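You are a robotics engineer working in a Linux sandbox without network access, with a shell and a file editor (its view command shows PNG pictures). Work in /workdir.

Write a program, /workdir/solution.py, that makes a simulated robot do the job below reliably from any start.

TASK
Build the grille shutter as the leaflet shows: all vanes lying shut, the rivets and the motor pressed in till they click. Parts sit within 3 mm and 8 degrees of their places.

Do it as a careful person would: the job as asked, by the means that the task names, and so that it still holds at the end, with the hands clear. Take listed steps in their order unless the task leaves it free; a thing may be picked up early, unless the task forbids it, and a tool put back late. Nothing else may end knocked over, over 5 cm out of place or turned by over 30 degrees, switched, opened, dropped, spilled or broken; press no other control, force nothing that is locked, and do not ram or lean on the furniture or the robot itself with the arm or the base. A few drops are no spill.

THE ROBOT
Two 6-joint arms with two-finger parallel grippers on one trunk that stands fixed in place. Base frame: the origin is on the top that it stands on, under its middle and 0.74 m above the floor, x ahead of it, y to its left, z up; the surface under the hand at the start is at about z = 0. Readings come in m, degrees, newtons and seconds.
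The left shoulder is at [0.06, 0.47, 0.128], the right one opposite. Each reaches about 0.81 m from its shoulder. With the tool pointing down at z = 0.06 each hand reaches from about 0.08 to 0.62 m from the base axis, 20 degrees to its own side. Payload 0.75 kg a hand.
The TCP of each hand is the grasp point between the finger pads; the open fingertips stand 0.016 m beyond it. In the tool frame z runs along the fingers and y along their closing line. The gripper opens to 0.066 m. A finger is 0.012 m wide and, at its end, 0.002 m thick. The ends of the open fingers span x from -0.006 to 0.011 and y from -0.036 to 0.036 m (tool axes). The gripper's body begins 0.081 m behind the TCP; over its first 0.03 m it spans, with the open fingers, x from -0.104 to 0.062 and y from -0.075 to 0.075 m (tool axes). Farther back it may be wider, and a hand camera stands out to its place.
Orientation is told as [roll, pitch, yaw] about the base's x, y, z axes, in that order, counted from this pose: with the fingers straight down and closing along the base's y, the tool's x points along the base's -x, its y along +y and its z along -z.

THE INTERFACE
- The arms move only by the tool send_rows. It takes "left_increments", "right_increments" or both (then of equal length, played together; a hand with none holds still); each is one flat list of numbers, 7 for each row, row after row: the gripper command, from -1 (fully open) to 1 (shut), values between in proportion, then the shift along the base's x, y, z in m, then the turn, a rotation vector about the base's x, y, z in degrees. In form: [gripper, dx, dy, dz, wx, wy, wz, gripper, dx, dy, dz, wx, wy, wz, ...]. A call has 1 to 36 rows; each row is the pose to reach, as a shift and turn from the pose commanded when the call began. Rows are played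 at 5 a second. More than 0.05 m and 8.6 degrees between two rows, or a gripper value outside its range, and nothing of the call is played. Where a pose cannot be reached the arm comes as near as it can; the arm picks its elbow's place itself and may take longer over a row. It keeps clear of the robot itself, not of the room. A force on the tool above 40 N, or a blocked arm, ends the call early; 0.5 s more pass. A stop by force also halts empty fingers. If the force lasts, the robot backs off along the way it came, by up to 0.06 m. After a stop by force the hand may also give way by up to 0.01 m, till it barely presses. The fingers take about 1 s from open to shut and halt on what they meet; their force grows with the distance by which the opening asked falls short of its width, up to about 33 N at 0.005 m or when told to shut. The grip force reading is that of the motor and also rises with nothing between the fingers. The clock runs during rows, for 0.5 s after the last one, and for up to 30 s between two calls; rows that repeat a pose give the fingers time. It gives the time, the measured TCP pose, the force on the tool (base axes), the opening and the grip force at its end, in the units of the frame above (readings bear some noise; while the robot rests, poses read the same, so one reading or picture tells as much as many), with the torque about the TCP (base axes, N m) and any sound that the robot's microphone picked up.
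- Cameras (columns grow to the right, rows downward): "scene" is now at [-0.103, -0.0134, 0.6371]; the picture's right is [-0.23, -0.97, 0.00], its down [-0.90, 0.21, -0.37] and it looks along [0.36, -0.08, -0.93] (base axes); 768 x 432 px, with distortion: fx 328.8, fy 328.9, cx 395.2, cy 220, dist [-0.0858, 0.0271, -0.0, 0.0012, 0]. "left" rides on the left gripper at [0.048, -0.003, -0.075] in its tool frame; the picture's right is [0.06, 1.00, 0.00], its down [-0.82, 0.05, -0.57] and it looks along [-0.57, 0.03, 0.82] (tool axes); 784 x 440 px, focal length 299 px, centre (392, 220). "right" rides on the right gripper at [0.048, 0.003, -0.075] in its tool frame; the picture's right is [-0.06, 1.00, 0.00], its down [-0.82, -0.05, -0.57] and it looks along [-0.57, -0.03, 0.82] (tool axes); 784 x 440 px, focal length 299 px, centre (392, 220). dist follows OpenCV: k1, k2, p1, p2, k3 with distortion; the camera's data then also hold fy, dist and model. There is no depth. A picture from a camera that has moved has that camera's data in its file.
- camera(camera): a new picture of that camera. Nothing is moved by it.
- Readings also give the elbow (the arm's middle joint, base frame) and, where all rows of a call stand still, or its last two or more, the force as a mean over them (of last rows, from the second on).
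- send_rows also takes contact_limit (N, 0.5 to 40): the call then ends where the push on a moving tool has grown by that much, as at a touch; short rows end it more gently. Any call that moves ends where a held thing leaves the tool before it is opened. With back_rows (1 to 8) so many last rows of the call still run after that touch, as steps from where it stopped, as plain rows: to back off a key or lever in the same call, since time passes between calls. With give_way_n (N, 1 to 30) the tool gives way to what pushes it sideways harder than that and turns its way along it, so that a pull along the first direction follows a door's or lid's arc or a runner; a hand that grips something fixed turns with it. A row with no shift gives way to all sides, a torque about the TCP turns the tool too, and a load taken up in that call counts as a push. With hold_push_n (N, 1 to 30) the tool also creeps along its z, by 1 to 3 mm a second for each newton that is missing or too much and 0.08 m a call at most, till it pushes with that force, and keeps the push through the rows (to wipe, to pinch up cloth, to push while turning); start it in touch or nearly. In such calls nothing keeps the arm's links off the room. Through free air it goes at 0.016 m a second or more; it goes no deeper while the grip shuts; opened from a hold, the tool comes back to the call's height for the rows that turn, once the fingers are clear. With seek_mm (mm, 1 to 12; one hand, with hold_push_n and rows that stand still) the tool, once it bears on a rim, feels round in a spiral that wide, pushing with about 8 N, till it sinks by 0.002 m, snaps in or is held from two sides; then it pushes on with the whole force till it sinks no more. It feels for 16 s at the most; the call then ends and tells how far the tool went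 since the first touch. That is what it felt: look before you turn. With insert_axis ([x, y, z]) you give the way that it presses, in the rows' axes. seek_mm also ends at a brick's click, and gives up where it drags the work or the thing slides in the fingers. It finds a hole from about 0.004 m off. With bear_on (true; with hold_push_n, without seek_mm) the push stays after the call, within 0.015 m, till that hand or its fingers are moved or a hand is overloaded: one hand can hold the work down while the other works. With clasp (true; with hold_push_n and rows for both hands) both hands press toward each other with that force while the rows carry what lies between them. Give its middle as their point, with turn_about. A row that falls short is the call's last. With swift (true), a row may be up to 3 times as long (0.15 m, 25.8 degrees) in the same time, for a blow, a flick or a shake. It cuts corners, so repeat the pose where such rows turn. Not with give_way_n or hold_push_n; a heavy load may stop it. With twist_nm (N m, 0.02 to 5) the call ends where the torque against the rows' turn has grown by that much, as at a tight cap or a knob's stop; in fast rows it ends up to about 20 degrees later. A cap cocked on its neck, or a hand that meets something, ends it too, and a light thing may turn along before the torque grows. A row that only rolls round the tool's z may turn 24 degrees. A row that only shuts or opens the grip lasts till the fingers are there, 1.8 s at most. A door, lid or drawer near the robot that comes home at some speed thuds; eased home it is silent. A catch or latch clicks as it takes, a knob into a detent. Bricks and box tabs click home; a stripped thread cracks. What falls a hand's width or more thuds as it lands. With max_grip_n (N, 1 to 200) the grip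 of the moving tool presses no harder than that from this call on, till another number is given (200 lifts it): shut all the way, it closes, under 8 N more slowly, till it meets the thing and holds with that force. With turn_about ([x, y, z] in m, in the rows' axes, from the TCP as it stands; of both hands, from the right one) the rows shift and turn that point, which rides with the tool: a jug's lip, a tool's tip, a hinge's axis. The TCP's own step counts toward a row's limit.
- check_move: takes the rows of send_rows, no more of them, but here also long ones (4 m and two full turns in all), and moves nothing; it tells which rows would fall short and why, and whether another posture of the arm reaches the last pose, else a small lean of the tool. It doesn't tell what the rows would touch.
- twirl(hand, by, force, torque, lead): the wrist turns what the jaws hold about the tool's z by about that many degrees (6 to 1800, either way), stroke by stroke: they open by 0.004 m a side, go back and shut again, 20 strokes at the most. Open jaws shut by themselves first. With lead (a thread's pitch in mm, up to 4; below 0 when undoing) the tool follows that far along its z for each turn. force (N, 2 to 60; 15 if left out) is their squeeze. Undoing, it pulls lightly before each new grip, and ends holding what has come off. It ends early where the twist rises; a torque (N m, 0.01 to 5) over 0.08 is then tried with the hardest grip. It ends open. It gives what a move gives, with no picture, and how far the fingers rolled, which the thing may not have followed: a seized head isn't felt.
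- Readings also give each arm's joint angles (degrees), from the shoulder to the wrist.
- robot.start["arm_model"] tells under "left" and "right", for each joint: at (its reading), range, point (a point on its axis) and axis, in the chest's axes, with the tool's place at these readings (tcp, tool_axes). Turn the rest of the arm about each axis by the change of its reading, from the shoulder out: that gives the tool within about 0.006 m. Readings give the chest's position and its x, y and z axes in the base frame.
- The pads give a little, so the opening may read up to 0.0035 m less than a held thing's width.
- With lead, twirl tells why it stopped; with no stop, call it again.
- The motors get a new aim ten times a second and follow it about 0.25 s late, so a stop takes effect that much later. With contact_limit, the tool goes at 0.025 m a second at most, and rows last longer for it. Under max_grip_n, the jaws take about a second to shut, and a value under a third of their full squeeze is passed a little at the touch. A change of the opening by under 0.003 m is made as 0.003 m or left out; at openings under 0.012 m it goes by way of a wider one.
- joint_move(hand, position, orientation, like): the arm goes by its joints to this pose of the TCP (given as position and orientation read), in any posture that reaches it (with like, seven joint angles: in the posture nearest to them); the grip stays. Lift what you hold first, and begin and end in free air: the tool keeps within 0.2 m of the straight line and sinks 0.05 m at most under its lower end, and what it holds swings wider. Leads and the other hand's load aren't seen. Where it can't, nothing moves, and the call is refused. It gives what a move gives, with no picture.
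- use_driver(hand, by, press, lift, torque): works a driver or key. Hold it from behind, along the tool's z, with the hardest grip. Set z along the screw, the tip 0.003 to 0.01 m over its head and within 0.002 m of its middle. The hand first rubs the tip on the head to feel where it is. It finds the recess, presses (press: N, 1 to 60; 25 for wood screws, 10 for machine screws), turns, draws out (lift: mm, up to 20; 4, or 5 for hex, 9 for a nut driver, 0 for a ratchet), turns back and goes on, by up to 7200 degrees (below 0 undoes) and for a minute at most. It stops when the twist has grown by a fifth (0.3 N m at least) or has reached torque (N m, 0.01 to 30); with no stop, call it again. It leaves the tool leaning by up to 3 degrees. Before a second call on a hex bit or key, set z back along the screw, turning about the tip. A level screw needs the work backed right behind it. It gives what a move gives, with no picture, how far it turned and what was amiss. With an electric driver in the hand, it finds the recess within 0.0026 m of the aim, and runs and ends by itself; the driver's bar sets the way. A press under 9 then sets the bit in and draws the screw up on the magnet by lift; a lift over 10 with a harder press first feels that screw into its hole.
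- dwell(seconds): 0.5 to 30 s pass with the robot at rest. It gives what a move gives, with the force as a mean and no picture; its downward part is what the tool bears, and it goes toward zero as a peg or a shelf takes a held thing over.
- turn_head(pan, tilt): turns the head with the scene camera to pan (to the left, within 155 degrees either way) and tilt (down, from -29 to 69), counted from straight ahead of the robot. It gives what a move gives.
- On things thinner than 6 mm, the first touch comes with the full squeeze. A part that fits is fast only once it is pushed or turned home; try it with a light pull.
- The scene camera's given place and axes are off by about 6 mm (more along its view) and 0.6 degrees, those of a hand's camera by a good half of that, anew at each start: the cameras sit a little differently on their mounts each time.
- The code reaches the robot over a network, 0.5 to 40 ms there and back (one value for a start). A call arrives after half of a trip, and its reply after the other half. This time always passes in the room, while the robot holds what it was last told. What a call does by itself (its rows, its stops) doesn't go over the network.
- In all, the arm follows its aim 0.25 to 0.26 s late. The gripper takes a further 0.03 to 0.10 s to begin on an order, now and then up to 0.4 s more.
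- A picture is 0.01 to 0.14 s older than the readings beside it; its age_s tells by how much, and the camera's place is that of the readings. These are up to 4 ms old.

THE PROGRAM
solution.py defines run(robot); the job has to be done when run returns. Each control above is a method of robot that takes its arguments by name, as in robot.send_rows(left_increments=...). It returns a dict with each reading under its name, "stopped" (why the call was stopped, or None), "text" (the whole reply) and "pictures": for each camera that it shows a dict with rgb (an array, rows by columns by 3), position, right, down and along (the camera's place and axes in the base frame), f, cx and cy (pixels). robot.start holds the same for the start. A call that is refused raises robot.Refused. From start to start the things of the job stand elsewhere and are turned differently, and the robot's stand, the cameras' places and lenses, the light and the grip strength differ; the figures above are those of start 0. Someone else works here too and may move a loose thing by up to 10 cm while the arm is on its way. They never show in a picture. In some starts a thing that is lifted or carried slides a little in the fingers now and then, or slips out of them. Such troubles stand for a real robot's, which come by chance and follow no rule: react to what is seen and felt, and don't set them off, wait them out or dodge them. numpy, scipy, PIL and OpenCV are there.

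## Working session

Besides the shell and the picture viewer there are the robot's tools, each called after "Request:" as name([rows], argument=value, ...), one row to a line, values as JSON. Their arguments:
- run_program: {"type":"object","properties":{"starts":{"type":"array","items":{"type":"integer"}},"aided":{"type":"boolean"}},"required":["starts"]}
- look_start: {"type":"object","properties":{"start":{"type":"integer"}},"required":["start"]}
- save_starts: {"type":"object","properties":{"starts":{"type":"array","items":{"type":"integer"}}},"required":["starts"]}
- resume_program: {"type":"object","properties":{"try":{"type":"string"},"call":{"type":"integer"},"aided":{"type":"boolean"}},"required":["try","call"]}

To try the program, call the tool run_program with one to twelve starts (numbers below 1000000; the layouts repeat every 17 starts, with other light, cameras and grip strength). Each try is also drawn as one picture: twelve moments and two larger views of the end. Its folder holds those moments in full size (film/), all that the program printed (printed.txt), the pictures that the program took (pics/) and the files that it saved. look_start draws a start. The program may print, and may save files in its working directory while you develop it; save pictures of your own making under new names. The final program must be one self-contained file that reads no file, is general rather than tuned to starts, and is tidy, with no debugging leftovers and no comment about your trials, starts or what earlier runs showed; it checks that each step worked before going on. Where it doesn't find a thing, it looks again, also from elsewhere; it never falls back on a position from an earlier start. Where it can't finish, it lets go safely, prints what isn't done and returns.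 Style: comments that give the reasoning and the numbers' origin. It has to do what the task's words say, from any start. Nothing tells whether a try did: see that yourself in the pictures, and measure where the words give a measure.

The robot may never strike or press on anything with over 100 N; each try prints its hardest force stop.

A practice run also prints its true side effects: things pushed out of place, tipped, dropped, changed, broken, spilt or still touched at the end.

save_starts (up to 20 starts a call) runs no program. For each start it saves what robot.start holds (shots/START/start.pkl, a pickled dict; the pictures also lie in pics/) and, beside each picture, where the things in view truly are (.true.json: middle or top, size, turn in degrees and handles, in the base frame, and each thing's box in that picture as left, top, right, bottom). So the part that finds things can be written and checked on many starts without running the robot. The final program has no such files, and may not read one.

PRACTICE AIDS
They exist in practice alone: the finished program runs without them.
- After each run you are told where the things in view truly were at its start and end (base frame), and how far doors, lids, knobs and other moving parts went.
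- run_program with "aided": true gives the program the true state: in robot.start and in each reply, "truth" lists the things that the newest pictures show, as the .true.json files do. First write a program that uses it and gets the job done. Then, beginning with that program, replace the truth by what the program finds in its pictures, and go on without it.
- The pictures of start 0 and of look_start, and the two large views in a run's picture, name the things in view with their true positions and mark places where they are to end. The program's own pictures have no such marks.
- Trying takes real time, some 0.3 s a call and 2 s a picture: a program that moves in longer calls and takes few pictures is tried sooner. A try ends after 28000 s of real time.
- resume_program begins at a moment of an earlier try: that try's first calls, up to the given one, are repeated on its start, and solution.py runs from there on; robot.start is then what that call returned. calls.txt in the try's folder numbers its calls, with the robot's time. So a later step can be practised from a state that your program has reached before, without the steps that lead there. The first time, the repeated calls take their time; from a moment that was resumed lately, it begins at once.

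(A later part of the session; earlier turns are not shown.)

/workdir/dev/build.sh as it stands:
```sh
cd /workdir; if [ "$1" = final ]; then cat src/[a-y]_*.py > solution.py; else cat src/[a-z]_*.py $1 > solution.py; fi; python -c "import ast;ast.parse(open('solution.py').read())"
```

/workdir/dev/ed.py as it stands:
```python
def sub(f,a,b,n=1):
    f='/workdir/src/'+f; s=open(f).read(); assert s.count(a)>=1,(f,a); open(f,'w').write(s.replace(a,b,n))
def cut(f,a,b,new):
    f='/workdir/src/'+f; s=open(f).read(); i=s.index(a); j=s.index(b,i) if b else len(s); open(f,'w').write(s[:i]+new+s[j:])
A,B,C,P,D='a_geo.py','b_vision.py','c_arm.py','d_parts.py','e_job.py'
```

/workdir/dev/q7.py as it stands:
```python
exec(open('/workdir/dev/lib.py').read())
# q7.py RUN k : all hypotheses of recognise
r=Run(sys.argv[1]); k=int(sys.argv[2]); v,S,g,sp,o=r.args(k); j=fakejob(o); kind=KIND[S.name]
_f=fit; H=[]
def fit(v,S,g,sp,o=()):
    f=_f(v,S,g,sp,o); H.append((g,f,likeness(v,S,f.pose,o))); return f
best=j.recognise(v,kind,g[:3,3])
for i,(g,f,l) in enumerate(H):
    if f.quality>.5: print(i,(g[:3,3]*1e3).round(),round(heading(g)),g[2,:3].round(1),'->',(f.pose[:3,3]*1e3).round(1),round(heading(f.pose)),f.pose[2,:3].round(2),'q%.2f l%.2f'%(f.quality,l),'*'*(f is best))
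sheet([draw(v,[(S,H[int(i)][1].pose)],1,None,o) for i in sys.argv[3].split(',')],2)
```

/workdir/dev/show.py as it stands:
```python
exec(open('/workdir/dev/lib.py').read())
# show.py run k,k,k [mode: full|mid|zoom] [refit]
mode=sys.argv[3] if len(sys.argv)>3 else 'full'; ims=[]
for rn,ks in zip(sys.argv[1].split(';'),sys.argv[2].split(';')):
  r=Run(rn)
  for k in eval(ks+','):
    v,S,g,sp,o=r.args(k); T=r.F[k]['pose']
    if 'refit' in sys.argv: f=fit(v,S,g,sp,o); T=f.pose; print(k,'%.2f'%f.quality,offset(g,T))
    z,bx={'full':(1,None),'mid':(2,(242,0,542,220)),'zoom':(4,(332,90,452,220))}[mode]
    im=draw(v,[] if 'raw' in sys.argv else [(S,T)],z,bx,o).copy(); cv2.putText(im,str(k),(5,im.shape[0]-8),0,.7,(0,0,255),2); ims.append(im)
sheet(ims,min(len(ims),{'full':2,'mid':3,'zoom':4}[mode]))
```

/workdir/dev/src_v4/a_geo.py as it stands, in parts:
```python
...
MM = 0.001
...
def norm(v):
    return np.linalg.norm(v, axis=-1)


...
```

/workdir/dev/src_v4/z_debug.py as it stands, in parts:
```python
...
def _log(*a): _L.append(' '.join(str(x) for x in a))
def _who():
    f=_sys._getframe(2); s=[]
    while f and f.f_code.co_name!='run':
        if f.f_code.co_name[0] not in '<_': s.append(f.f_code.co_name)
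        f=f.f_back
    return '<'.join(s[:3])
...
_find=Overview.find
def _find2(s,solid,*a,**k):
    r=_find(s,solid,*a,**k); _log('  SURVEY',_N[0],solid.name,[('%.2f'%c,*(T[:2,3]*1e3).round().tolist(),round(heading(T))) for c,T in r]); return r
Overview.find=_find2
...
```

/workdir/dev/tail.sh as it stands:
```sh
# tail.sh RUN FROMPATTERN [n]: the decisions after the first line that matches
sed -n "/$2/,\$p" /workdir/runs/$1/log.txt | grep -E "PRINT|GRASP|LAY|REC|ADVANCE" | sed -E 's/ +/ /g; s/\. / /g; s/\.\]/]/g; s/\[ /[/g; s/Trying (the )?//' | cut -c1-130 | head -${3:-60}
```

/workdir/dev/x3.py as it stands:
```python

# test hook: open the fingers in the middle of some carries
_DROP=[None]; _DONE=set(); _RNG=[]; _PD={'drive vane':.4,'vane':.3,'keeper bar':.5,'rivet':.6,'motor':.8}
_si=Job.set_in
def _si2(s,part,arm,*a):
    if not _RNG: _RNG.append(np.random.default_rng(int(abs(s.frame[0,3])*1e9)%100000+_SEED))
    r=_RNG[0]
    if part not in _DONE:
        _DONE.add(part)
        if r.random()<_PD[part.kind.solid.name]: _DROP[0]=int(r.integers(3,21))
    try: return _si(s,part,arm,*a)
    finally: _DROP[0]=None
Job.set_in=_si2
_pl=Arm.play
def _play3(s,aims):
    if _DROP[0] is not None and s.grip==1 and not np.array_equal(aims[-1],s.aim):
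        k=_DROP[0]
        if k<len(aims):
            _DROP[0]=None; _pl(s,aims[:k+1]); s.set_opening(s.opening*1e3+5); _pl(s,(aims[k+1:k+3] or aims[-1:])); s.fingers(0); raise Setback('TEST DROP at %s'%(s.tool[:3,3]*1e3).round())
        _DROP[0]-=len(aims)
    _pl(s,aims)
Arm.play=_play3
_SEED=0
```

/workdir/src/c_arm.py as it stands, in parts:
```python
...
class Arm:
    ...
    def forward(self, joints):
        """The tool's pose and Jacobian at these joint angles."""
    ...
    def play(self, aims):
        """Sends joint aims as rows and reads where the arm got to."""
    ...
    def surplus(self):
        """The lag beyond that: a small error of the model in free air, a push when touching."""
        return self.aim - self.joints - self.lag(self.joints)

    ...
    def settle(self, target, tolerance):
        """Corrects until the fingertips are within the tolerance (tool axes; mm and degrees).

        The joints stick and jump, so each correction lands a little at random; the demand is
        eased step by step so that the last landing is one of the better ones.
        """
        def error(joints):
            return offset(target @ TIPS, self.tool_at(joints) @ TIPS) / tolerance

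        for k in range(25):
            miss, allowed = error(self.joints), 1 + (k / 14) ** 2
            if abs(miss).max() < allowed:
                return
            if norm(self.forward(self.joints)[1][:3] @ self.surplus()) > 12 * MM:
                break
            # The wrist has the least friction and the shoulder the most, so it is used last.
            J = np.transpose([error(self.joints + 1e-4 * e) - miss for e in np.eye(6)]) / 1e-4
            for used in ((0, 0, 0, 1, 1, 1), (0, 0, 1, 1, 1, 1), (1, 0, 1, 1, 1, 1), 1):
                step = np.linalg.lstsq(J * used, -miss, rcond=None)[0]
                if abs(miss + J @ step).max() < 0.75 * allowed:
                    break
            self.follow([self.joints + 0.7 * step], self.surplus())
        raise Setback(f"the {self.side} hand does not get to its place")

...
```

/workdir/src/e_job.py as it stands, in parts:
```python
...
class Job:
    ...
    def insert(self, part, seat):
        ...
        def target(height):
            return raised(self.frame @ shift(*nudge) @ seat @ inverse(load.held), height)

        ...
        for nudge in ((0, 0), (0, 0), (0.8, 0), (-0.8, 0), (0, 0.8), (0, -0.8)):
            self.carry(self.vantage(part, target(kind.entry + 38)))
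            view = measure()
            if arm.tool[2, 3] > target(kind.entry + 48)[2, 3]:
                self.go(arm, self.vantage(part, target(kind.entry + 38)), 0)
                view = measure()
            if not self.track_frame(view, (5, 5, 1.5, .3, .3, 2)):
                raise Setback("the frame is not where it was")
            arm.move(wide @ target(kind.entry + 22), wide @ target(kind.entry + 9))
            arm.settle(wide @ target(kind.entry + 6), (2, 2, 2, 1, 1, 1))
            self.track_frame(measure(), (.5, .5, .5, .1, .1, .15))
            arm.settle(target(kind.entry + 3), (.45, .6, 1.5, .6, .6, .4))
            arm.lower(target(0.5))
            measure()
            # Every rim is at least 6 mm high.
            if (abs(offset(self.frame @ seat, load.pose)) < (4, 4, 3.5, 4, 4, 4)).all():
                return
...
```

```bash
cd /workdir; ls runs/026_start10; sh dev/tail.sh 026_start10 "ADVANCE.*motor" 14; n=$(grep -n "PRINT Trying the motor" runs/026_start10/log.txt | head -1| cut -d: -f1); sed -n "$((n-14)),$((n+2))p" runs/026_start10/log.txt | sed -E 's/ +/ /g' | cut -c1-130; grep "grasp<set_in<fetch motor" runs/026_start10/log.txt; for d in runs/02[56]_*; do echo -n "$(basename $d) snaps $(grep -c "'heard': 'snap'" $d/log.txt) ins $(grep -c 'follow<move<insert' $d/log.txt) "; grep -o "'heard': '[^']*'" $d/log.txt | grep -v "'snap'" | tr '\n' ' '; echo; done
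```

```text
calls.txt
film
film.png
fits.pkl
log.txt
pics
printed.txt
solution.py
ADVANCE 447 the motor
 REC F119 pic454 motor 80 fits [288 -290 23] q0.92 like 0.87 [297.3 -301 -0.7] -81 up [0.01 0.01 1 ]
 GRASP motor right 0 [297 -301 -1] -81 up [0 0 1] lean 1
PRINT motor again: the right hand does not get to its place
 LAY [60 -240 -2] -84 up [0 0 1]
ADVANCE 497 the motor
 REC F128 pic501 motor 8 fits [66 -239 17] q0.96 like 0.97 [60.3 -240.4 -0.2] -84 up [0 0.01 1 ]
 GRASP motor right 0 [60 -240 -0] -84 up [0 0 1] lean 1
PRINT motor again: the motor is no longer where it lay
ADVANCE 516 the motor
 REC F131 pic520 motor 192 fits [66 -240 19] q0.84 like 0.69 [112.1 -190.8 -0.1] -83 up [-0.01 0.01 1 ]
 GRASP motor right 0 [112 -191 -0] -83 up [-0 0 1] lean 1
ADVANCE 556 the motor
PRINT The shutter is built.
c465 t566 r follow<settle<grasp 1 [ 299.4 -299.2 33.8] [-0.1 0. 8.7] F [-3.3, -2.3, -0.4] w57.9 0.1 
c466 t567 r follow<settle<grasp 1 [ 300.8 -299.4 35. ] [-0.4 -0.1 8.6] F [-4.3, -4.2, -0.3] w57.9 0.0 
c467 t568 r follow<settle<grasp 1 [ 298.7 -301.3 32.4] [-0.6 0. 8.9] F [2.6, 1.1, 0.5] w57.9 0.2 
c468 t569 r follow<settle<grasp 1 [ 300.4 -300.1 34.9] [-0.7 -0. 8.9] F [-2.8, -2.5, -1.9] w57.9 0.1 
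c469 t570 r fingers<grasp<set_in 3 [ 301.2 -299.7 35.1] [-0.6 -0.1 8.7] F [-3.6, -3.6, -0.5] w43.0 26.6 
c470 t572 r follow<move<lift 7 [ 301.8 -299.5 85.2] [-0.5 -0.5 8.8] F [-0.1, 0.3, -3.4] w43.0 25.7 
c471 t576 r follow<move<travel 20 [239.6 57.7 91.5] [-0.7 0.5 6. ] F [-3.2, -7.0, -0.8] w43.0 26.0 
c472 t577 r rest<travel<go 1 [239.6 57.7 91.5] [-0.7 0.5 6. ] F [-3.0, -5.7, -0.9] w43.0 25.8 
 F121 pic473 measure_load<measure<insert motor q0.77 d [ 0.07 0.61 0.11 -0.15 0.08 -0.2 ] at [235.25 56.96 56.38] -84.2
 F122 pic473 measure_load<measure<insert motor q0.77 d [ 0.08 0.61 0.11 -0.15 0.08 -0.2 ] at [235.25 56.96 56.38] -84.2
 F123 pic473 measure_load<measure<insert motor q0.77 d [ 0.07 0.61 0.11 -0.14 0.08 -0.2 ] at [235.26 56.96 56.38] -84.2
 F124 pic473 measure_load<measure<insert motor q0.77 d [ 0.08 0.61 0.1 -0.15 0.07 -0.2 ] at [235.25 56.96 56.37] -84.2
 F125 pic473 track_frame<insert<set_in shutter q0.71 d [ 0.09 0.14 -0.2 -0.09 0.17 0.09] at [193.29 -27.62 -0.24] -84.1
c474 t579 r follow<move<insert 3 [284.3 62.2 74.5] [ 0.7 -0.3 5.5] F [0.7, 2.6, 1.4] w43.0 25.5 
PRINT Trying the motor again: the right hand does not get to its place
c475 t580 r follow<move<lift 2 [285.4 61.1 79.8] [ 0.7 -0.1 5.5] F [-3.5, -5.9, -2.5] w43.0 26.1 
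 LAY [ 60. -240. -2.] -84 up [0. 0. 1.]
   F120 pic461 grasp<set_in<fetch motor q0.87 d [ 0.05 -0.62  0.57 -0.17  0.35  0.08] at [ 296.72 -301.12   -0.15] -81.3
   F129 pic508 grasp<set_in<fetch motor q0.00 d [ 0.22 -0.35 -0.02  0.    0.    0.01] at [  59.98 -240.65   -0.27] -84.0
   F132 pic526 grasp<set_in<fetch motor q0.89 d [ 0.22 -0.34 -0.   -0.48 -0.42 -0.24] at [ 111.79 -191.06   -0.09] -83.2
025_start0 snaps 2 ins 14 
025_start11 snaps 3 ins 9 
025_start15 snaps 3 ins 9 
025_start4 snaps 3 ins 9 
025_start6 snaps 3 ins 10 
025_start8 snaps 3 ins 11 
026_start0 snaps 3 ins 9 
026_start10 snaps 3 ins 10 
026_start12 snaps 3 ins 10 
026_start14 snaps 3 ins 10 
026_start2 snaps 3 ins 9 
026_start3 snaps 3 ins 9 
026_start7 snaps 3 ins 9 
026_start9 snaps 3 ins 9 
```

```bash
cd /workdir; python - <<'E'
exec(open('dev/ed.py').read())
sub(C,"""        for k in range(25):
""","""        def held_back():
            return norm(self.forward(self.joints)[1][:3] @ self.surplus()) > 12 * MM

        for k in range(25):
            if held_back():
                self.play([self.aim] * 2)  # it may only be late
""")
sub(C,"""            if norm(self.forward(self.joints)[1][:3] @ self.surplus()) > 12 * MM:
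                break
""","""            if held_back():
                break
""")
sub(D,"wide @ target(kind.entry + 9))","wide @ target(kind.entry + 9), stride=15)")
E
sed -i "s/_SEED=0/_SEED=1/; s/'drive vane':.4,'vane':.3,'keeper bar':.5,'rivet':.6,'motor':.8/'drive vane':.5,'vane':.5,'keeper bar':.5,'rivet':.35,'motor':.9/; s/r.integers(3,21)/r.integers(5,28)/" dev/x3.py; sh dev/build.sh dev/x3.py
```

```text
(no output)
```

Request:
run_program(starts=[1,5,10,13,16,3], aided=true)

```text
start 1: the program ran to its end; ended at 657 s after 550 calls; force stops 0; side effects: none; picture: runs/027_start1/film.png
truly, at the start (base frame, m): shutter frame middle [0.218, -0.047, 0.015], turned -104.0 degrees; drive vane middle [0.273, 0.145, 0.009], turned -96.0 degrees; shutter vane middle [0.271, 0.232, 0.009], turned -85.0 degrees; shutter vane middle [0.04, 0.138, 0.009], turned -98.0 degrees; shutter vane middle [0.048, 0.24, 0.009], turned -69.0 degrees; keeper bar middle [0.078, -0.176, 0.006], turned -92.0 degrees; keeper bar middle [0.138, -0.303, 0.006], turned -92.0 degrees; push rivet middle [0.198, -0.281, 0.022], turned -85.0 degrees; push rivet middle [0.202, -0.325, 0.022], turned -85.0 degrees; shutter motor middle [0.336, -0.25, 0.018], turned -104.0 degrees; leaflet middle [0.484, 0.012, 0.133], turned -85.0 degrees; rivet holder middle [0.2, -0.303, 0.013], turned -85.0 degrees; parts bin middle [0.49, -0.55, 0.063], turned -87.0 degrees; parts bin middle [0.49, 0.45, 0.063], turned -93.0 degrees
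truly, at the end (base frame, m): shutter frame middle [0.217, -0.047, 0.015], turned -104.0 degrees; drive vane middle [0.22, 0.018, 0.02], turned -104.0 degrees; shutter vane middle [0.182, -0.108, 0.02], turned -104.0 degrees; shutter vane middle [0.202, -0.023, 0.02], turned -104.0 degrees; shutter vane middle [0.192, -0.065, 0.02], turned -104.0 degrees; keeper bar middle [0.141, -0.015, 0.026], turned -104.0 degrees; keeper bar middle [0.261, -0.044, 0.026], turned -104.0 degrees; push rivet middle [0.141, -0.015, 0.028], turned -62.0 degrees; push rivet middle [0.261, -0.045, 0.028], turned -71.0 degrees; shutter motor middle [0.308, 0.012, 0.022], turned -104.0 degrees; rivet holder middle [0.2, -0.304, 0.013], turned -85.0 degrees; parts bin middle [0.49, 0.45, 0.063], turned -93.0 degrees; parts bin middle [0.49, -0.55, 0.063], turned -87.0 degrees; leaflet middle [0.484, 0.012, 0.133], turned -85.0 degrees
Trying grey vane 1 again: TEST DROP at [191.  -5.  81.]
Trying grey vane 3 again: TEST DROP at [220. 104. 114.]
Trying the motor again: TEST DROP at [282. -46.  91.]
The shutter is built.
calls 550 cpu 90

start 5: the program ran to its end; ended at 1480 s after 915 calls; force stops 0; side effects: none; picture: runs/027_start5/film.png
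truly, at the start (base frame, m): shutter frame middle [0.192, -0.033, 0.015], turned -72.0 degrees; drive vane middle [0.25, 0.147, 0.009], turned -83.0 degrees; shutter vane middle [0.328, 0.245, 0.009], turned -81.0 degrees; shutter vane middle [0.051, 0.171, 0.009], turned -93.0 degrees; shutter vane middle [0.016, 0.261, 0.009], turned -110.0 degrees; keeper bar middle [-0.013, -0.293, 0.006], turned -100.0 degrees; keeper bar middle [0.102, -0.28, 0.006], turned -119.0 degrees; push rivet middle [0.202, -0.287, 0.022], turned -95.0 degrees; push rivet middle [0.199, -0.331, 0.022], turned -95.0 degrees; shutter motor middle [0.282, -0.253, 0.018], turned -87.0 degrees; leaflet middle [0.472, -0.054, 0.133], turned -93.0 degrees; rivet holder middle [0.201, -0.309, 0.013], turned -95.0 degrees
truly, at the end (base frame, m): shutter frame middle [0.198, -0.035, 0.015], turned -79.0 degrees; drive vane middle [0.173, 0.026, 0.02], turned -79.0 degrees; shutter vane middle [0.192, -0.106, 0.02], turned -79.0 degrees; shutter vane middle [0.174, -0.019, 0.02], turned -79.0 degrees; shutter vane middle [0.183, -0.062, 0.02], turned -79.0 degrees; keeper bar middle [0.237, -0.014, 0.026], turned -79.0 degrees; keeper bar middle [0.115, -0.038, 0.026], turned -79.0 degrees; push rivet middle [0.237, -0.014, 0.028], turned -73.0 degrees; push rivet middle [0.115, -0.038, 0.028], turned -74.0 degrees; shutter motor middle [0.256, 0.057, 0.022], turned -79.0 degrees; rivet holder middle [0.201, -0.31, 0.013], turned -95.0 degrees; leaflet middle [0.453, 0.185, 0.133], turned -92.0 degrees; parts bin middle [0.49, 0.472, 0.063], turned -97.0 degrees; parts bin middle [0.49, -0.55, 0.063], turned -87.0 degrees
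Trying grey vane 1 again: TEST DROP at [130. 112. 111.]
Trying grey vane 2 again: TEST DROP at [176. -25. 113.]
Trying grey vane 3 again: TEST DROP at [240.  36. 150.]
Trying the near keeper bar again: TEST DROP at [ 110. -240.  114.]
Trying the near rivet again: TEST DROP at [ 177. -109.  110.]
Trying the motor again: TEST DROP at [217.  48.  89.]
The shutter is built.
calls 915 cpu 717

start 10: the program ran to its end; ended at 1542 s after 1031 calls; force stops 0; side effects: none; picture: runs/027_start10/film.png
truly, at the start (base frame, m): shutter frame middle [0.21, -0.015, 0.015], turned -84.0 degrees; drive vane middle [0.312, 0.178, 0.009], turned -94.0 degrees; shutter vane middle [0.295, 0.254, 0.009], turned -79.0 degrees; shutter vane middle [0.051, 0.167, 0.009], turned -97.0 degrees; shutter vane middle [0.034, 0.268, 0.009], turned -77.0 degrees; keeper bar middle [-0.039, -0.175, 0.006], turned -98.0 degrees; keeper bar middle [0.1, -0.23, 0.006], turned -114.0 degrees; push rivet middle [0.199, -0.223, 0.022], turned -74.0 degrees; push rivet middle [0.211, -0.265, 0.022], turned -74.0 degrees; shutter motor middle [0.304, -0.297, 0.018], turned -81.0 degrees; leaflet middle [0.472, -0.123, 0.133], turned -97.0 degrees; rivet holder middle [0.205, -0.244, 0.013], turned -74.0 degrees; parts bin middle [0.49, 0.45, 0.063], turned -93.0 degrees; parts bin middle [0.49, -0.55, 0.063], turned -87.0 degrees
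truly, at the end (base frame, m): shutter frame middle [0.211, -0.025, 0.015], turned -83.0 degrees; drive vane middle [0.191, 0.038, 0.02], turned -83.0 degrees; shutter vane middle [0.195, -0.051, 0.02], turned -83.0 degrees; shutter vane middle [0.189, -0.008, 0.02], turned -83.0 degrees; shutter vane middle [0.2, -0.094, 0.02], turned -83.0 degrees; keeper bar middle [0.129, -0.021, 0.026], turned -83.0 degrees; keeper bar middle [0.251, -0.007, 0.026], turned -83.0 degrees; push rivet middle [0.251, -0.007, 0.028], turned -18.0 degrees; push rivet middle [0.128, -0.021, 0.028], turned -60.0 degrees; shutter motor middle [0.276, 0.062, 0.022], turned -83.0 degrees; rivet holder middle [0.205, -0.244, 0.013], turned -74.0 degrees; parts bin middle [0.49, 0.45, 0.063], turned -93.0 degrees; leaflet middle [0.481, -0.124, 0.133], turned -98.0 degrees; parts bin middle [0.496, -0.551, 0.063], turned -88.0 degrees
Trying the drive vane again: TEST DROP at [172.  52. 122.]
Trying grey vane 1 again: TEST DROP at [ 83. 149. 112.]
Trying grey vane 1 again: the vane is no longer where it lay
Trying grey vane 2 again: TEST DROP at [231. 118. 114.]
Trying grey vane 3 again: TEST DROP at [ 20. 279. 101.]
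Trying the far keeper bar again: TEST DROP at [  97. -230.  116.]
Trying the near rivet again: TEST DROP at [157. -11. 107.]
Trying the far rivet again: there is no way to grip it
Trying the far rivet again: there is no way to grip it
Trying the far rivet again: there is no way to grip it
Trying the far rivet again: there is no way to grip it
Trying the far rivet again: there is no way to grip it
Trying the far rivet again: there is no way to grip it
Trying the far rivet again: there is no way to grip it
Trying the far rivet again: TEST DROP at [  56. -255.  148.]
Trying the motor again: TEST DROP at [239.  58.  91.]
The shutter is built.
calls 1031 cpu 416

start 13: the program ran to its end; ended at 853 s after 651 calls; force stops 0; side effects: none; picture: runs/027_start13/film.png
truly, at the start (base frame, m): shutter frame middle [0.2, -0.035, 0.015], turned -121.0 degrees; drive vane middle [0.216, 0.174, 0.009], turned -91.0 degrees; shutter vane middle [0.289, 0.271, 0.009], turned -63.0 degrees; shutter vane middle [0.038, 0.166, 0.009], turned -91.0 degrees; shutter vane middle [0.103, 0.247, 0.009], turned -90.0 degrees; keeper bar middle [-0.012, -0.305, 0.006], turned -107.0 degrees; keeper bar middle [0.109, -0.271, 0.006], turned -96.0 degrees; push rivet middle [0.205, -0.223, 0.022], turned -95.0 degrees; push rivet middle [0.202, -0.267, 0.022], turned -95.0 degrees; shutter motor middle [0.284, -0.255, 0.018], turned -68.0 degrees; leaflet middle [0.467, -0.016, 0.133], turned -86.0 degrees; rivet holder middle [0.203, -0.245, 0.013], turned -95.0 degrees; parts bin middle [0.49, 0.45, 0.063], turned -93.0 degrees
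truly, at the end (base frame, m): shutter frame middle [0.201, -0.036, 0.015], turned -121.0 degrees; drive vane middle [0.222, 0.026, 0.02], turned -121.0 degrees; shutter vane middle [0.194, -0.008, 0.02], turned -121.0 degrees; shutter vane middle [0.171, -0.046, 0.02], turned -121.0 degrees; shutter vane middle [0.149, -0.084, 0.02], turned -121.0 degrees; keeper bar middle [0.244, -0.046, 0.026], turned -121.0 degrees; keeper bar middle [0.137, 0.018, 0.026], turned -121.0 degrees; push rivet middle [0.137, 0.018, 0.028], turned -72.0 degrees; push rivet middle [0.243, -0.046, 0.028], turned -87.0 degrees; shutter motor middle [0.305, -0.006, 0.022], turned -121.0 degrees; rivet holder middle [0.204, -0.245, 0.013], turned -94.0 degrees; parts bin middle [0.49, 0.45, 0.063], turned -93.0 degrees; parts bin middle [0.49, -0.55, 0.063], turned -87.0 degrees; leaflet middle [0.467, -0.016, 0.133], turned -86.0 degrees
Trying grey vane 1 again: TEST DROP at [265. 256. 115.]
Trying grey vane 3 again: TEST DROP at [135. 104. 112.]
Trying the near keeper bar again: TEST DROP at [168.   8. 115.]
Trying the far keeper bar again: TEST DROP at [  47. -233.  114.]
Trying the motor again: TEST DROP at [309.  -5.  75.]
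The shutter is built.
calls 651 cpu 275

start 16: the program ran to its end; ended at 915 s after 727 calls; force stops 0; side effects: none; picture: runs/027_start16/film.png
truly, at the start (base frame, m): shutter frame middle [0.207, -0.08, 0.015], turned -87.0 degrees; drive vane middle [0.274, 0.11, 0.009], turned -97.0 degrees; shutter vane middle [0.294, 0.251, 0.009], turned -92.0 degrees; shutter vane middle [0.012, 0.117, 0.009], turned -54.0 degrees; shutter vane middle [0.11, 0.274, 0.009], turned -84.0 degrees; keeper bar middle [-0.014, -0.245, 0.006], turned -81.0 degrees; keeper bar middle [0.102, -0.296, 0.006], turned -95.0 degrees; push rivet middle [0.22, -0.299, 0.022], turned -122.0 degrees; push rivet middle [0.197, -0.337, 0.022], turned -122.0 degrees; shutter motor middle [0.298, -0.294, 0.018], turned -100.0 degrees; leaflet middle [0.488, -0.127, 0.133], turned -95.0 degrees; rivet holder middle [0.209, -0.318, 0.013], turned -122.0 degrees; parts bin middle [0.49, -0.55, 0.063], turned -87.0 degrees
truly, at the end (base frame, m): shutter frame middle [0.211, -0.042, 0.015], turned -99.0 degrees; drive vane middle [0.208, 0.023, 0.02], turned -99.0 degrees; shutter vane middle [0.181, -0.106, 0.02], turned -99.0 degrees; shutter vane middle [0.195, -0.019, 0.02], turned -99.0 degrees; shutter vane middle [0.188, -0.062, 0.02], turned -99.0 degrees; keeper bar middle [0.132, -0.016, 0.026], turned -99.0 degrees; keeper bar middle [0.254, -0.036, 0.026], turned -98.0 degrees; push rivet middle [0.254, -0.035, 0.028], turned 43.0 degrees; push rivet middle [0.132, -0.017, 0.028], turned -115.0 degrees; shutter motor middle [0.297, 0.025, 0.022], turned -99.0 degrees; rivet holder middle [0.204, -0.296, 0.013], turned -124.0 degrees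; parts bin middle [0.49, 0.45, 0.063], turned -93.0 degrees; leaflet middle [0.488, -0.127, 0.133], turned -95.0 degrees; parts bin middle [0.49, -0.55, 0.063], turned -87.0 degrees
Trying the drive vane again: TEST DROP at [183.  37. 120.]
Trying grey vane 1 again: TEST DROP at [-15. 119.  85.]
Trying grey vane 3 again: the vane is no longer where it lay
Trying the far rivet again: TEST DROP at [ 218. -277.  109.]
Trying the far rivet again: the rivet is not between the fingers
Trying the far rivet again: right hand out of reach, approached as far as the arm can
Trying the motor again: TEST DROP at [ 275. -160.   90.]
The shutter is built.
calls 727 cpu 149

start 3: the program ran to its end; ended at 865 s after 643 calls; force stops 0; side effects: none; picture: runs/027_start3/film.png
truly, at the start (base frame, m): shutter frame middle [0.222, -0.038, 0.015], turned -112.0 degrees; drive vane middle [0.234, 0.138, 0.009], turned -96.0 degrees; shutter vane middle [0.303, 0.228, 0.009], turned -84.0 degrees; shutter vane middle [0.023, 0.153, 0.009], turned -87.0 degrees; shutter vane middle [0.124, 0.274, 0.009], turned -123.0 degrees; keeper bar middle [0.013, -0.241, 0.006], turned -116.0 degrees; keeper bar middle [0.138, -0.28, 0.006], turned -83.0 degrees; push rivet middle [0.207, -0.277, 0.022], turned -74.0 degrees; push rivet middle [0.218, -0.32, 0.022], turned -74.0 degrees; shutter motor middle [0.286, -0.239, 0.018], turned -92.0 degrees; leaflet middle [0.47, -0.078, 0.133], turned -93.0 degrees; rivet holder middle [0.213, -0.298, 0.013], turned -74.0 degrees; parts bin middle [0.49, 0.45, 0.063], turned -93.0 degrees
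truly, at the end (base frame, m): shutter frame middle [0.223, -0.039, 0.015], turned -112.0 degrees; drive vane middle [0.235, 0.025, 0.02], turned -112.0 degrees; shutter vane middle [0.212, -0.013, 0.02], turned -112.0 degrees; shutter vane middle [0.195, -0.053, 0.02], turned -112.0 degrees; shutter vane middle [0.179, -0.094, 0.02], turned -112.0 degrees; keeper bar middle [0.013, -0.241, 0.006], turned -116.0 degrees; keeper bar middle [0.274, -0.47, 0.008], turned -48.0 degrees; push rivet middle [0.207, -0.277, 0.022], turned -74.0 degrees; push rivet middle [0.218, -0.32, 0.022], turned -74.0 degrees; shutter motor middle [0.286, -0.239, 0.018], turned -92.0 degrees; rivet holder middle [0.213, -0.298, 0.013], turned -74.0 degrees; parts bin middle [0.49, 0.45, 0.063], turned -93.0 degrees; parts bin middle [0.49, -0.55, 0.063], turned -87.0 degrees; leaflet middle [0.47, -0.078, 0.133], turned -93.0 degrees
Trying the drive vane again: the drive vane is no longer where it lay
Trying grey vane 1 again: TEST DROP at [283. 241.  86.]
Trying grey vane 2 again: TEST DROP at [ 45. 161. 113.]
Trying the near keeper bar again: TEST DROP at [159. -98. 114.]
Giving up: the near keeper bar could not be fitted
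Not done: the near keeper bar, the far keeper bar, the near rivet, the far rivet, the motor
calls 643 cpu 100
```

```bash
cd /workdir; sh dev/tail.sh 027_start3 "near keeper bar again" 18; echo; sh dev/tail.sh 027_start5 "grey vane 1 again" 100 | grep -v -E "ADVANCE|REC"; echo;  sh dev/tail.sh 027_start10 "near rivet again" 60 | grep -v -E "ADVANCE"
```

```text
PRINT near keeper bar again: TEST DROP at [159 -98 114]
ADVANCE 340 the near keeper bar
 REC F88 pic344 keeper bar 16 fits [159 -96 15] q0.95 like 0.77 [129.7 -141.9 23.1] 92 up [0.19 0.98 0.08]
 GRASP keeper bar right 15 [130 -142 23] 92 up [0.2 1 0.1] lean 12
 LAY [280 -460 10] -45 up [0 0.7 0.8]
ADVANCE 368 the near keeper bar
 REC F91 pic372 keeper bar 8 fits [277 -463 15] q1.00 like 0.74 [262.8 -476.2 7.3] 138 up [-0 1 -0]
 GRASP keeper bar right 15 [263 -476 7] 138 up [-0 1 -0] lean 0
 LAY [280 -460 10] -45 up [0 0.7 0.8]
ADVANCE 394 the near keeper bar
 REC F94 pic398 keeper bar 8 fits [277 -463 15] q0.95 like 0.73 [276.1 -462.9 6.5] -42 up [-0.01 1 -0 ]
 GRASP keeper bar right 15 [276 -463 6] -42 up [-0 1 -0] lean 0
 LAY [280 -460 10] -45 up [0 0.7 0.8]
ADVANCE 421 the near keeper bar
 REC F97 pic425 keeper bar 8 fits [277 -463 15] q0.92 like 0.71 [273.1 -466.7 6.5] -46 up [-0.01 1 0 ]
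 GRASP keeper bar right 15 [273 -467 7] -46 up [-0 1 0] lean 0
 LAY [280 -460 10] -45 up [0 0.7 0.8]
ADVANCE 448 the near keeper bar

PRINT grey vane 1 again: TEST DROP at [130 112 111]
 GRASP vane left 0 [110 131 -0] -93 up [-0 -0 1] lean 1
 GRASP vane left 0 [326 258 2] -81 up [-0 0 1] lean 0
PRINT grey vane 2 again: TEST DROP at [176 -25 113]
 GRASP vane left 0 [20 276 -0] -109 up [-0 -0 1] lean 1
 GRASP vane left 11 [208 30 23] -79 up [0.5 0.1 0.8] lean 44
PRINT grey vane 3 again: TEST DROP at [240 36 150]
 GRASP vane left 38 [278 46 29] 29 up [-0.7 -0 -0.7] lean 25
 LAY [140 220 35] -80 up [-0.9 0 0.4]
 GRASP vane left 0 [136 221 1] -94 up [-0 -0 1] lean 1
 GRASP keeper bar right 0 [102 -282 -0] -119 up [-0 0 1] lean 1
PRINT near keeper bar again: TEST DROP at [110 -240 114]
 GRASP keeper bar right 0 [105 -269 -0] -112 up [-0 0 1] lean 1
 GRASP keeper bar right 0 [-13 -296 -0] -100 up [0 0 1] lean 1
 GRASP rivet right 0 [199 -332 26] -67 up [-0 0 1] lean 1
PRINT near rivet again: TEST DROP at [177 -109 110]
 GRASP rivet right 0 [178 -159 20] -52 up [-0 0 1] lean 0
 GRASP rivet right 0 [202 -288 26] -67 up [-0 0 1] lean 1
 GRASP motor right 0 [276 -254 -1] -86 up [0 0 1] lean 1
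PRINT motor again: TEST DROP at [217 48 89]
 GRASP motor left 288 [195 24 43] -86 up [-0.7 0.7 -0 ] lean 54
 LAY [320 0 22] -79 up [-1 0 0]
 GRASP motor right 109 [320 -2 21] 98 up [-1 0 -0] lean 23
 LAY [340 -360 8] -79 up [-0.3 0 0.9]
 GRASP motor right 0 [342 -365 -1] -79 up [-0 0 1] lean 1
PRINT The shutter is built.

PRINT near rivet again: TEST DROP at [157 -11 107]
 REC F123 pic583 rivet 32 fits [155 -13 15] q0.91 like 1.72 [150.7 -5.2 21 ] -74 up [0 1 -0.04]
 REC F124 pic590 rivet 2 fits [222 -272 22] q1.00 like 1.30 [210.2 -265.5 26 ] -173 up [-0.01 -0 1 ]
 GRASP rivet right 0 [210 -266 26] -68 up [-0 0 1] lean 0
 REC F136 pic636 rivet 32 fits [156 -14 8] q0.92 like 1.71 [150.7 -5.7 21.6] -74 up [-0 1 -0.04]
PRINT far rivet again: there is no way to grip it
 REC F138 pic647 rivet 32 fits [155 -5 22] q0.89 like 1.83 [150.9 -5.8 21.1] -74 up [0 1 -0.03]
PRINT far rivet again: there is no way to grip it
 REC F140 pic658 rivet 32 fits [155 -5 21] q0.95 like 1.85 [150.7 -5.4 21.1] -74 up [-0 1 -0.03]
PRINT far rivet again: there is no way to grip it
 REC F142 pic669 rivet 32 fits [155 -4 21] q0.96 like 1.84 [150.7 -5.6 21.3] -74 up [0 1 -0.03]
PRINT far rivet again: there is no way to grip it
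 REC F144 pic680 rivet 32 fits [155 -4 21] q0.92 like 1.87 [150.7 -5.8 21.2] -74 up [0 1 -0.03]
PRINT far rivet again: there is no way to grip it
 REC F146 pic691 rivet 32 fits [155 -5 21] q0.90 like 1.85 [150.5 -5.7 21.3] -74 up [-0 1 -0.02]
PRINT far rivet again: there is no way to grip it
 REC F148 pic702 rivet 32 fits [154 -5 21] q0.90 like 1.85 [150.7 -5.7 21.2] -73 up [-0 1 -0.02]
PRINT far rivet again: there is no way to grip it
 REC F150 pic713 rivet 48 fits [155 -5 21] q0.86 like 1.93 [149.9 -7.2 27 ] -73 up [0 1 0.06]
 GRASP rivet right 10 [150 -7 27] 106 up [0.3 -1 0.1] lean 15
 LAY [60 -260 8] 95 up [-0.3 -1 0 ]
 REC F154 pic745 rivet 16 fits [64 -260 8] q1.00 like 1.39 [59.9 -267.5 7.8] -85 up [-0 1 -0.01]
 GRASP rivet right 24 [60 -268 8] -85 up [-0 1 -0] lean 38
PRINT far rivet again: TEST DROP at [56 -255 148]
 REC F157 pic776 rivet 16 fits [71 -255 15] q0.99 like 1.38 [63.5 -266 7.7] -85 up [-0 1 -0.01]
 GRASP rivet right 24 [64 -266 8] -85 up [-0 1 -0] lean 38
 REC F166 pic831 motor 8 fits [292 -286 23] q0.96 like 0.91 [297.1 -301.1 -0.5] -81 up [0.01 0.01 1 ]
 GRASP motor right 0 [297 -301 -0] -81 up [0 0 1] lean 1
PRINT motor again: TEST DROP at [239 58 91]
 REC F169 pic857 motor 136 fits [241 58 15] None
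 REC F170 pic864 motor 288 fits [196 120 23] q0.82 like 0.86 [205.9 107.7 23.3] -87 up [1 0.01 0.01]
 GRASP motor left 230 [206 108 23] -87 up [1 0 0] lean 51
 LAY [360 0 -2] 96 up [0 0 1]
 REC F173 pic914 motor 8 fits [354 -1 17] q0.95 like 0.89 [360.9 -2.3 0 ] 96 up [0 -0.01 1 ]
 GRASP motor right 76 [361 -2 0] 96 up [0 -0 1] lean 23
 LAY [300 -420 -2] -84 up [0 0 1]
 REC F176 pic971 motor 8 fits [306 -419 17] q0.97 like 0.98 [299.7 -419.8 -0.5] -84 up [-0 0.01 1 ]
 GRASP motor right 0 [300 -420 -1] -84 up [-0 0 1] lean 0
PRINT The shutter is built.
```

View /workdir/runs/027_start5/film.png

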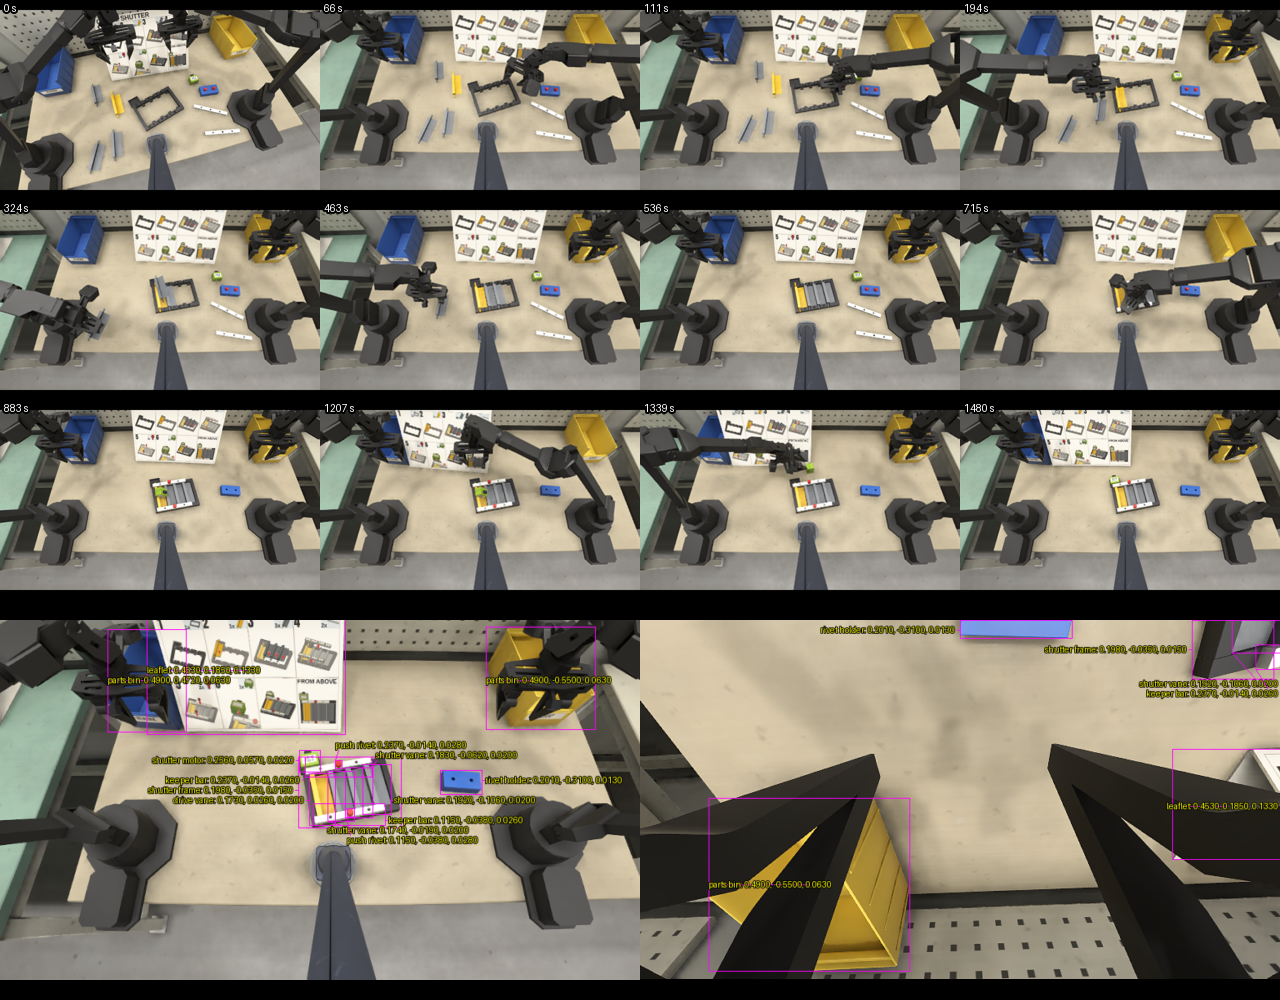

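```bash
cd /workdir; sed -n '/the motor again/,$p' runs/027_start5/log.txt | grep -v "rest<" | sed -E 's/ +/ /g' | cut -c1-170 | head -48
```

```text
PRINT Trying the motor again: TEST DROP at [217. 48. 89.]
c662 t825 r fingers<release<let_go 3 [216.3 47.6 89.3] [ 0.3 0.5 10.9] F [0.1, -1.7, 0.0] w52.1 0.1 
c663 t826 r follow<move<release 4 [216.1 47.3 113.4] [ 0.5 0.5 10.8] F [0.7, 0.5, -2.3] w52.1 0.0 
c664 t828 r follow<move<lift 3 [215.3 46.7 129. ] [ 0.4 0.5 10.8] F [-2.1, -6.9, -3.3] w65.9 0.0 
c665 t832 r follow<move<travel 20 [ 259.4 -360.5 203.1] [ 0. -0.3 -0.1] F [4.2, 2.4, 1.7] w65.9 0.0 
 SURVEY 667 shutter [('0.62', 179.0, -45.0, -82)]
c669 t841 r follow<move<travel 20 [ 175.6 -116.1 190.2] [ -0.3 -10.1 90. ] F [-1.7, -5.4, -1.4] w65.9 0.0 
 F141 pic671 sight_frame<views_of_frame<review shutter q0.86 d [-3.41 -0.35 0.05 -0.02 0.07 3.3 ] at [178.04 -41.21 0.05] -79.2
ADVANCE 671 the motor
c673 t847 r follow<move<travel 20 [199.1 48.6 116.6] [0.3 0.1 0.3] F [-2.3, -9.7, -1.4] w65.9 0.1 
 SURVEY 675 motor [('0.25', 182.0, 31.0, 15), ('0.19', 235.0, 59.0, -142)]
 SURVEY 675 motor [('0.50', 201.0, 25.0, -90), ('0.21', 252.0, 46.0, -142), ('0.18', 201.0, 60.0, -98), ('0.18', 203.0, -12.0, 150)]
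 SURVEY 675 motor [('0.56', 162.0, 47.0, -23), ('0.39', 209.0, 28.0, -135), ('0.28', 246.0, 75.0, -142)]
 SURVEY 675 motor [('0.53', 194.0, 52.0, 45), ('0.35', 203.0, -5.0, -82), ('0.26', 253.0, 40.0, -15), ('0.15', 196.0, 63.0, -128)]
 SURVEY 675 motor [('0.25', 182.0, 31.0, -165), ('0.19', 235.0, 59.0, 38)]
 SURVEY 675 motor [('0.41', 169.0, 25.0, -90)]
 SURVEY 675 motor [('0.22', 180.0, 29.0, 15), ('0.18', 229.0, 62.0, -150)]
 SURVEY 675 motor [('0.49', 199.0, 29.0, -90), ('0.22', 246.0, 46.0, -142), ('0.16', 205.0, -10.0, 165)]
 SURVEY 675 motor [('0.56', 162.0, 42.0, -15), ('0.30', 211.0, 29.0, -128), ('0.27', 240.0, 75.0, -142)]
 SURVEY 675 motor [('0.56', 199.0, 31.0, 0), ('0.26', 229.0, 73.0, 158), ('0.23', 200.0, -4.0, -105), ('0.16', 202.0, 63.0, -128)]
 SURVEY 675 motor [('0.22', 180.0, 29.0, -165), ('0.18', 229.0, 62.0, 30)]
 SURVEY 675 motor [('0.40', 169.0, 27.0, -90)]
 SURVEY 675 motor [('0.23', 178.0, 25.0, -90), ('0.17', 227.0, 62.0, -150)]
 SURVEY 675 motor [('0.47', 199.0, 29.0, -90), ('0.21', 233.0, 40.0, -172)]
 SURVEY 675 motor [('0.57', 160.0, 42.0, -15), ('0.29', 209.0, 29.0, -128), ('0.26', 241.0, 35.0, 75)]
 SURVEY 675 motor [('0.57', 197.0, 31.0, 0), ('0.25', 227.0, 75.0, 150), ('0.23', 198.0, -0.0, -105), ('0.15', 196.0, 61.0, -128)]
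 SURVEY 675 motor [('0.23', 178.0, 25.0, 90), ('0.17', 227.0, 62.0, 30)]
 SURVEY 675 motor [('0.39', 169.0, 27.0, -90)]
 SURVEY 675 motor [('0.21', 176.0, 25.0, -90), ('0.17', 223.0, 64.0, -150)]
 SURVEY 675 motor [('0.43', 161.0, 29.0, 90), ('0.21', 229.0, 40.0, -172)]
 SURVEY 675 motor [('0.56', 160.0, 42.0, -15), ('0.26', 234.0, 35.0, 68), ('0.23', 209.0, 29.0, -128)]
 SURVEY 675 motor [('0.58', 197.0, 31.0, 0), ('0.24', 223.0, 75.0, 150), ('0.19', 205.0, 11.0, -82)]
 SURVEY 675 motor [('0.21', 176.0, 25.0, 90), ('0.17', 223.0, 64.0, 30)]
 SURVEY 675 motor [('0.38', 167.0, 27.0, -90)]
 REC F142 pic675 motor 352 fits [220. 49. 15.] None
c676 t882 r follow<move<travel 20 [ 260.3 -360.9 201.6] [ 0.4 -0.3 -0. ] F [3.4, 3.4, 0.7] w65.9 0.1 
 SURVEY 678 motor [('0.31', 368.0, -237.0, -98), ('0.24', 386.0, 138.0, 0), ('0.19', 370.0, -199.0, -98), ('0.17', 256.0, -71.0, 98), ('0.17', 378.0, 50.0, 90), ('0.16', 
 SURVEY 678 motor [('0.17', 207.0, 37.0, -45)]
c680 t890 r follow<move<travel 12 [ 354.2 -237.7 114. ] [0.1 0. 0. ] F [-5.2, -4.2, -0.3] w65.9 0.1 
 SURVEY 682 motor [('0.41', 366.0, -239.0, -82), ('0.41', 370.0, -193.0, -98), ('0.17', 417.0, -260.0, 7)]
 SURVEY 682 motor [('0.19', 403.0, -234.0, -82)]
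 SURVEY 682 motor [('0.23', 391.0, -182.0, -142), ('0.23', 370.0, -233.0, -52)]
 SURVEY 682 motor [('0.25', 378.0, -246.0, -68), ('0.21', 423.0, -239.0, 38), ('0.21', 385.0, -212.0, -45)]
 SURVEY 682 motor [('0.41', 366.0, -239.0, 98), ('0.41', 370.0, -193.0, 82), ('0.17', 417.0, -260.0, -172)]
 SURVEY 682 motor [('0.23', 393.0, -235.0, 98), ('0.19', 395.0, -201.0, 82)]
 SURVEY 682 motor [('0.39', 362.0, -239.0, -82), ('0.39', 366.0, -193.0, -98), ('0.17', 417.0, -260.0, 7)]
 SURVEY 682 motor [('0.20', 380.0, -215.0, -7)]
 SURVEY 682 motor [('0.24', 375.0, -214.0, -98), ('0.23', 387.0, -184.0, -142), ('0.20', 397.0, -241.0, -38)]
```

```bash
cd /workdir; python - <<'E'
s=open('src/z_debug.py').read()
s=s.replace("r=_find(s,solid,*a,**k); _log(","r=_find(s,solid,*a,**k); 'guesses' in _who() or _log(")
open('src/z_debug.py','w').write(s)
E
sed -n '/the motor again/,$p' runs/027_start5/log.txt | grep -E "REC|travel [0-9]|GRASP|LAY" | grep -v -E "\[ ?2[56].\.. +-?3[56].\.. +(19|20)" | sed -E 's/ +/ /g; s/follow<move<travel//' | cut -c1-110 | head -36; k=$(grep -E "REC.*motor.*q0" runs/027_start5/log.txt | sed -n 2p | sed -E 's/.*REC F([0-9]+).*/\1/'); python dev/show.py 027_start5 142,$k mid; python dev/q7.py 027_start5 142 0 > /tmp/a.txt;  sort -t q -k2 /tmp/a.txt | tail -5;  python dev/show.py 027_start5 142,$k mid
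```

```text
c669 t841 r  20 [ 175.6 -116.1 190.2] [ -0.3 -10.1 90. ] F [-1.7, -5.4, -1.4] w65.9 0.0 
c673 t847 r  20 [199.1 48.6 116.6] [0.3 0.1 0.3] F [-2.3, -9.7, -1.4] w65.9 0.1 
 REC F142 pic675 motor 352 fits [220. 49. 15.] None
c680 t890 r  12 [ 354.2 -237.7 114. ] [0.1 0. 0. ] F [-5.2, -4.2, -0.3] w65.9 0.1 
 REC F143 pic682 motor 368 fits [ 374. -238. 17.] None
c686 t928 l  16 [367.9 144.9 115.1] [ 0.2 -0. -0.2] F [-4.3, 5.7, -1.2] w65.9 0.0 
 REC F144 pic688 motor 160 fits [386. 144. 17.] None
c692 t959 r  12 [ 357.1 -200.3 117.4] [-0.1 0.2 0.1] F [-3.3, -4.1, 0.1] w65.9 0.0 
 REC F145 pic694 motor 344 fits [ 376. -200. 17.] None
c696 t993 r  12 [335.3 23.9 118.3] [ 0.2 0.1 -0. ] F [-6.1, -12.1, -2.4] w65.9 0.1 
 REC F146 pic698 motor 328 fits [372. 50. 17.] None
c702 t1033 l  16 [158.7 93.4 211.8] [ -7.1 -12.9 -59.1] F [-1.7, 6.6, -2.1] w65.9 0.0 
c706 t1041 l  16 [363.6 156. 116.4] [ 0. 0.3 -0.3] F [-4.6, 5.5, -1.0] w65.9 0.0 
 REC F147 pic708 motor 168 fits [382. 156. 17.] None
c712 t1074 r  12 [ 462.1 -364.1 116.7] [-0.6 -0.2 44.7] F [-6.0, -1.5, -0.8] w65.9 0.0 
 REC F148 pic714 motor 32 fits [ 474. -350. 17.] None
c716 t1089 r  12 [ 350.5 -225.3 116.1] [ 0.1 0.2 -0.2] F [5.9, 3.4, -0.3] w65.9 0.0 
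 REC F149 pic718 motor 72 fits [ 370. -226. 17.] None
c720 t1108 r  12 [355.5 -48.8 117.4] [-0.1 0.3 -0.1] F [-6.2, -10.0, -1.7] w65.9 0.1 
 REC F150 pic722 motor 144 fits [374. -46. 17.] None
c724 t1136 r  16 [150.6 -99.8 220.6] [ 7.6 -13.2 59.1] F [2.1, 5.6, 2.8] w65.9 0.0 
c728 t1144 r  16 [292.8 20.1 118.3] [0.4 0.4 0.4] F [-5.0, -9.6, -3.3] w65.9 0.1 
 REC F151 pic730 motor 360 fits [312. 18. 17.] None
c732 t1176 r  3 [291.8 47.1 118.2] [0.2 0. 0.4] F [-5.6, -12.2, -1.7] w65.9 0.1 
 REC F152 pic734 motor 312 fits [318. 56. 17.] None
c736 t1208 r  3 [267.6 54. 105.1] [-1. 0.6 0.5] F [3.9, 8.7, 1.2] w65.9 0.1 
 REC F153 pic739 motor 360 fits [310. 102. 17.] None
c741 t1241 r  8 [163.8 42.1 123.2] [0.2 0.1 0.3] F [3.2, 12.0, 1.2] w65.9 0.1 
 REC F154 pic743 motor 352 fits [182. 40. 23.] q0.73 like 1.09 [195.1 23.7 43.3] -86 up [-0.75 0.66 -0. ]
 GRASP motor left 288 [195. 24. 43.] -86 up [-0.7 0.7 -0. ] lean 54
c786 t1313 l  16 [219.3 65.8 121.6] [-47.7 27. -23.8] F [-3.4, 4.3, 0.7] w65.9 0.1 
 LAY [320. 0. 22.] -79 up [-1. 0. 0.]
c797 t1327 l  22 [318. -2.4 92.7] [ -0.4 39.1 100.4] F [-0.8, -1.4, 2.3] w33.3 25.7 
c814 t1350 r  16 [308.7 -15.2 123.5] [ 0.3 -0.1 -0.1] F [-4.4, -8.4, -2.6] w65.9 0.1 
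 REC F160 pic816 motor 80 fits [329. -17. 22.] q0.86 like 0.89 [320.3 -2.3 21.4] 98 up [-1. 0. -0.01]
 GRASP motor right 109 [320. -2. 21.] 98 up [-1. 0. -0.] lean 23
120 [162.  42.  35.] -15 [-1.  0.  0.] -> [163.9  24.1  40.5] -45 [-0.9  -0.34  0.27] q0.50 l1.42 
224 [197.  31.  42.] 0 [1. 0. 0.] -> [195.3  24.   46.6] 93 [ 0.79 -0.62  0.01] q0.74 l1.55 
```

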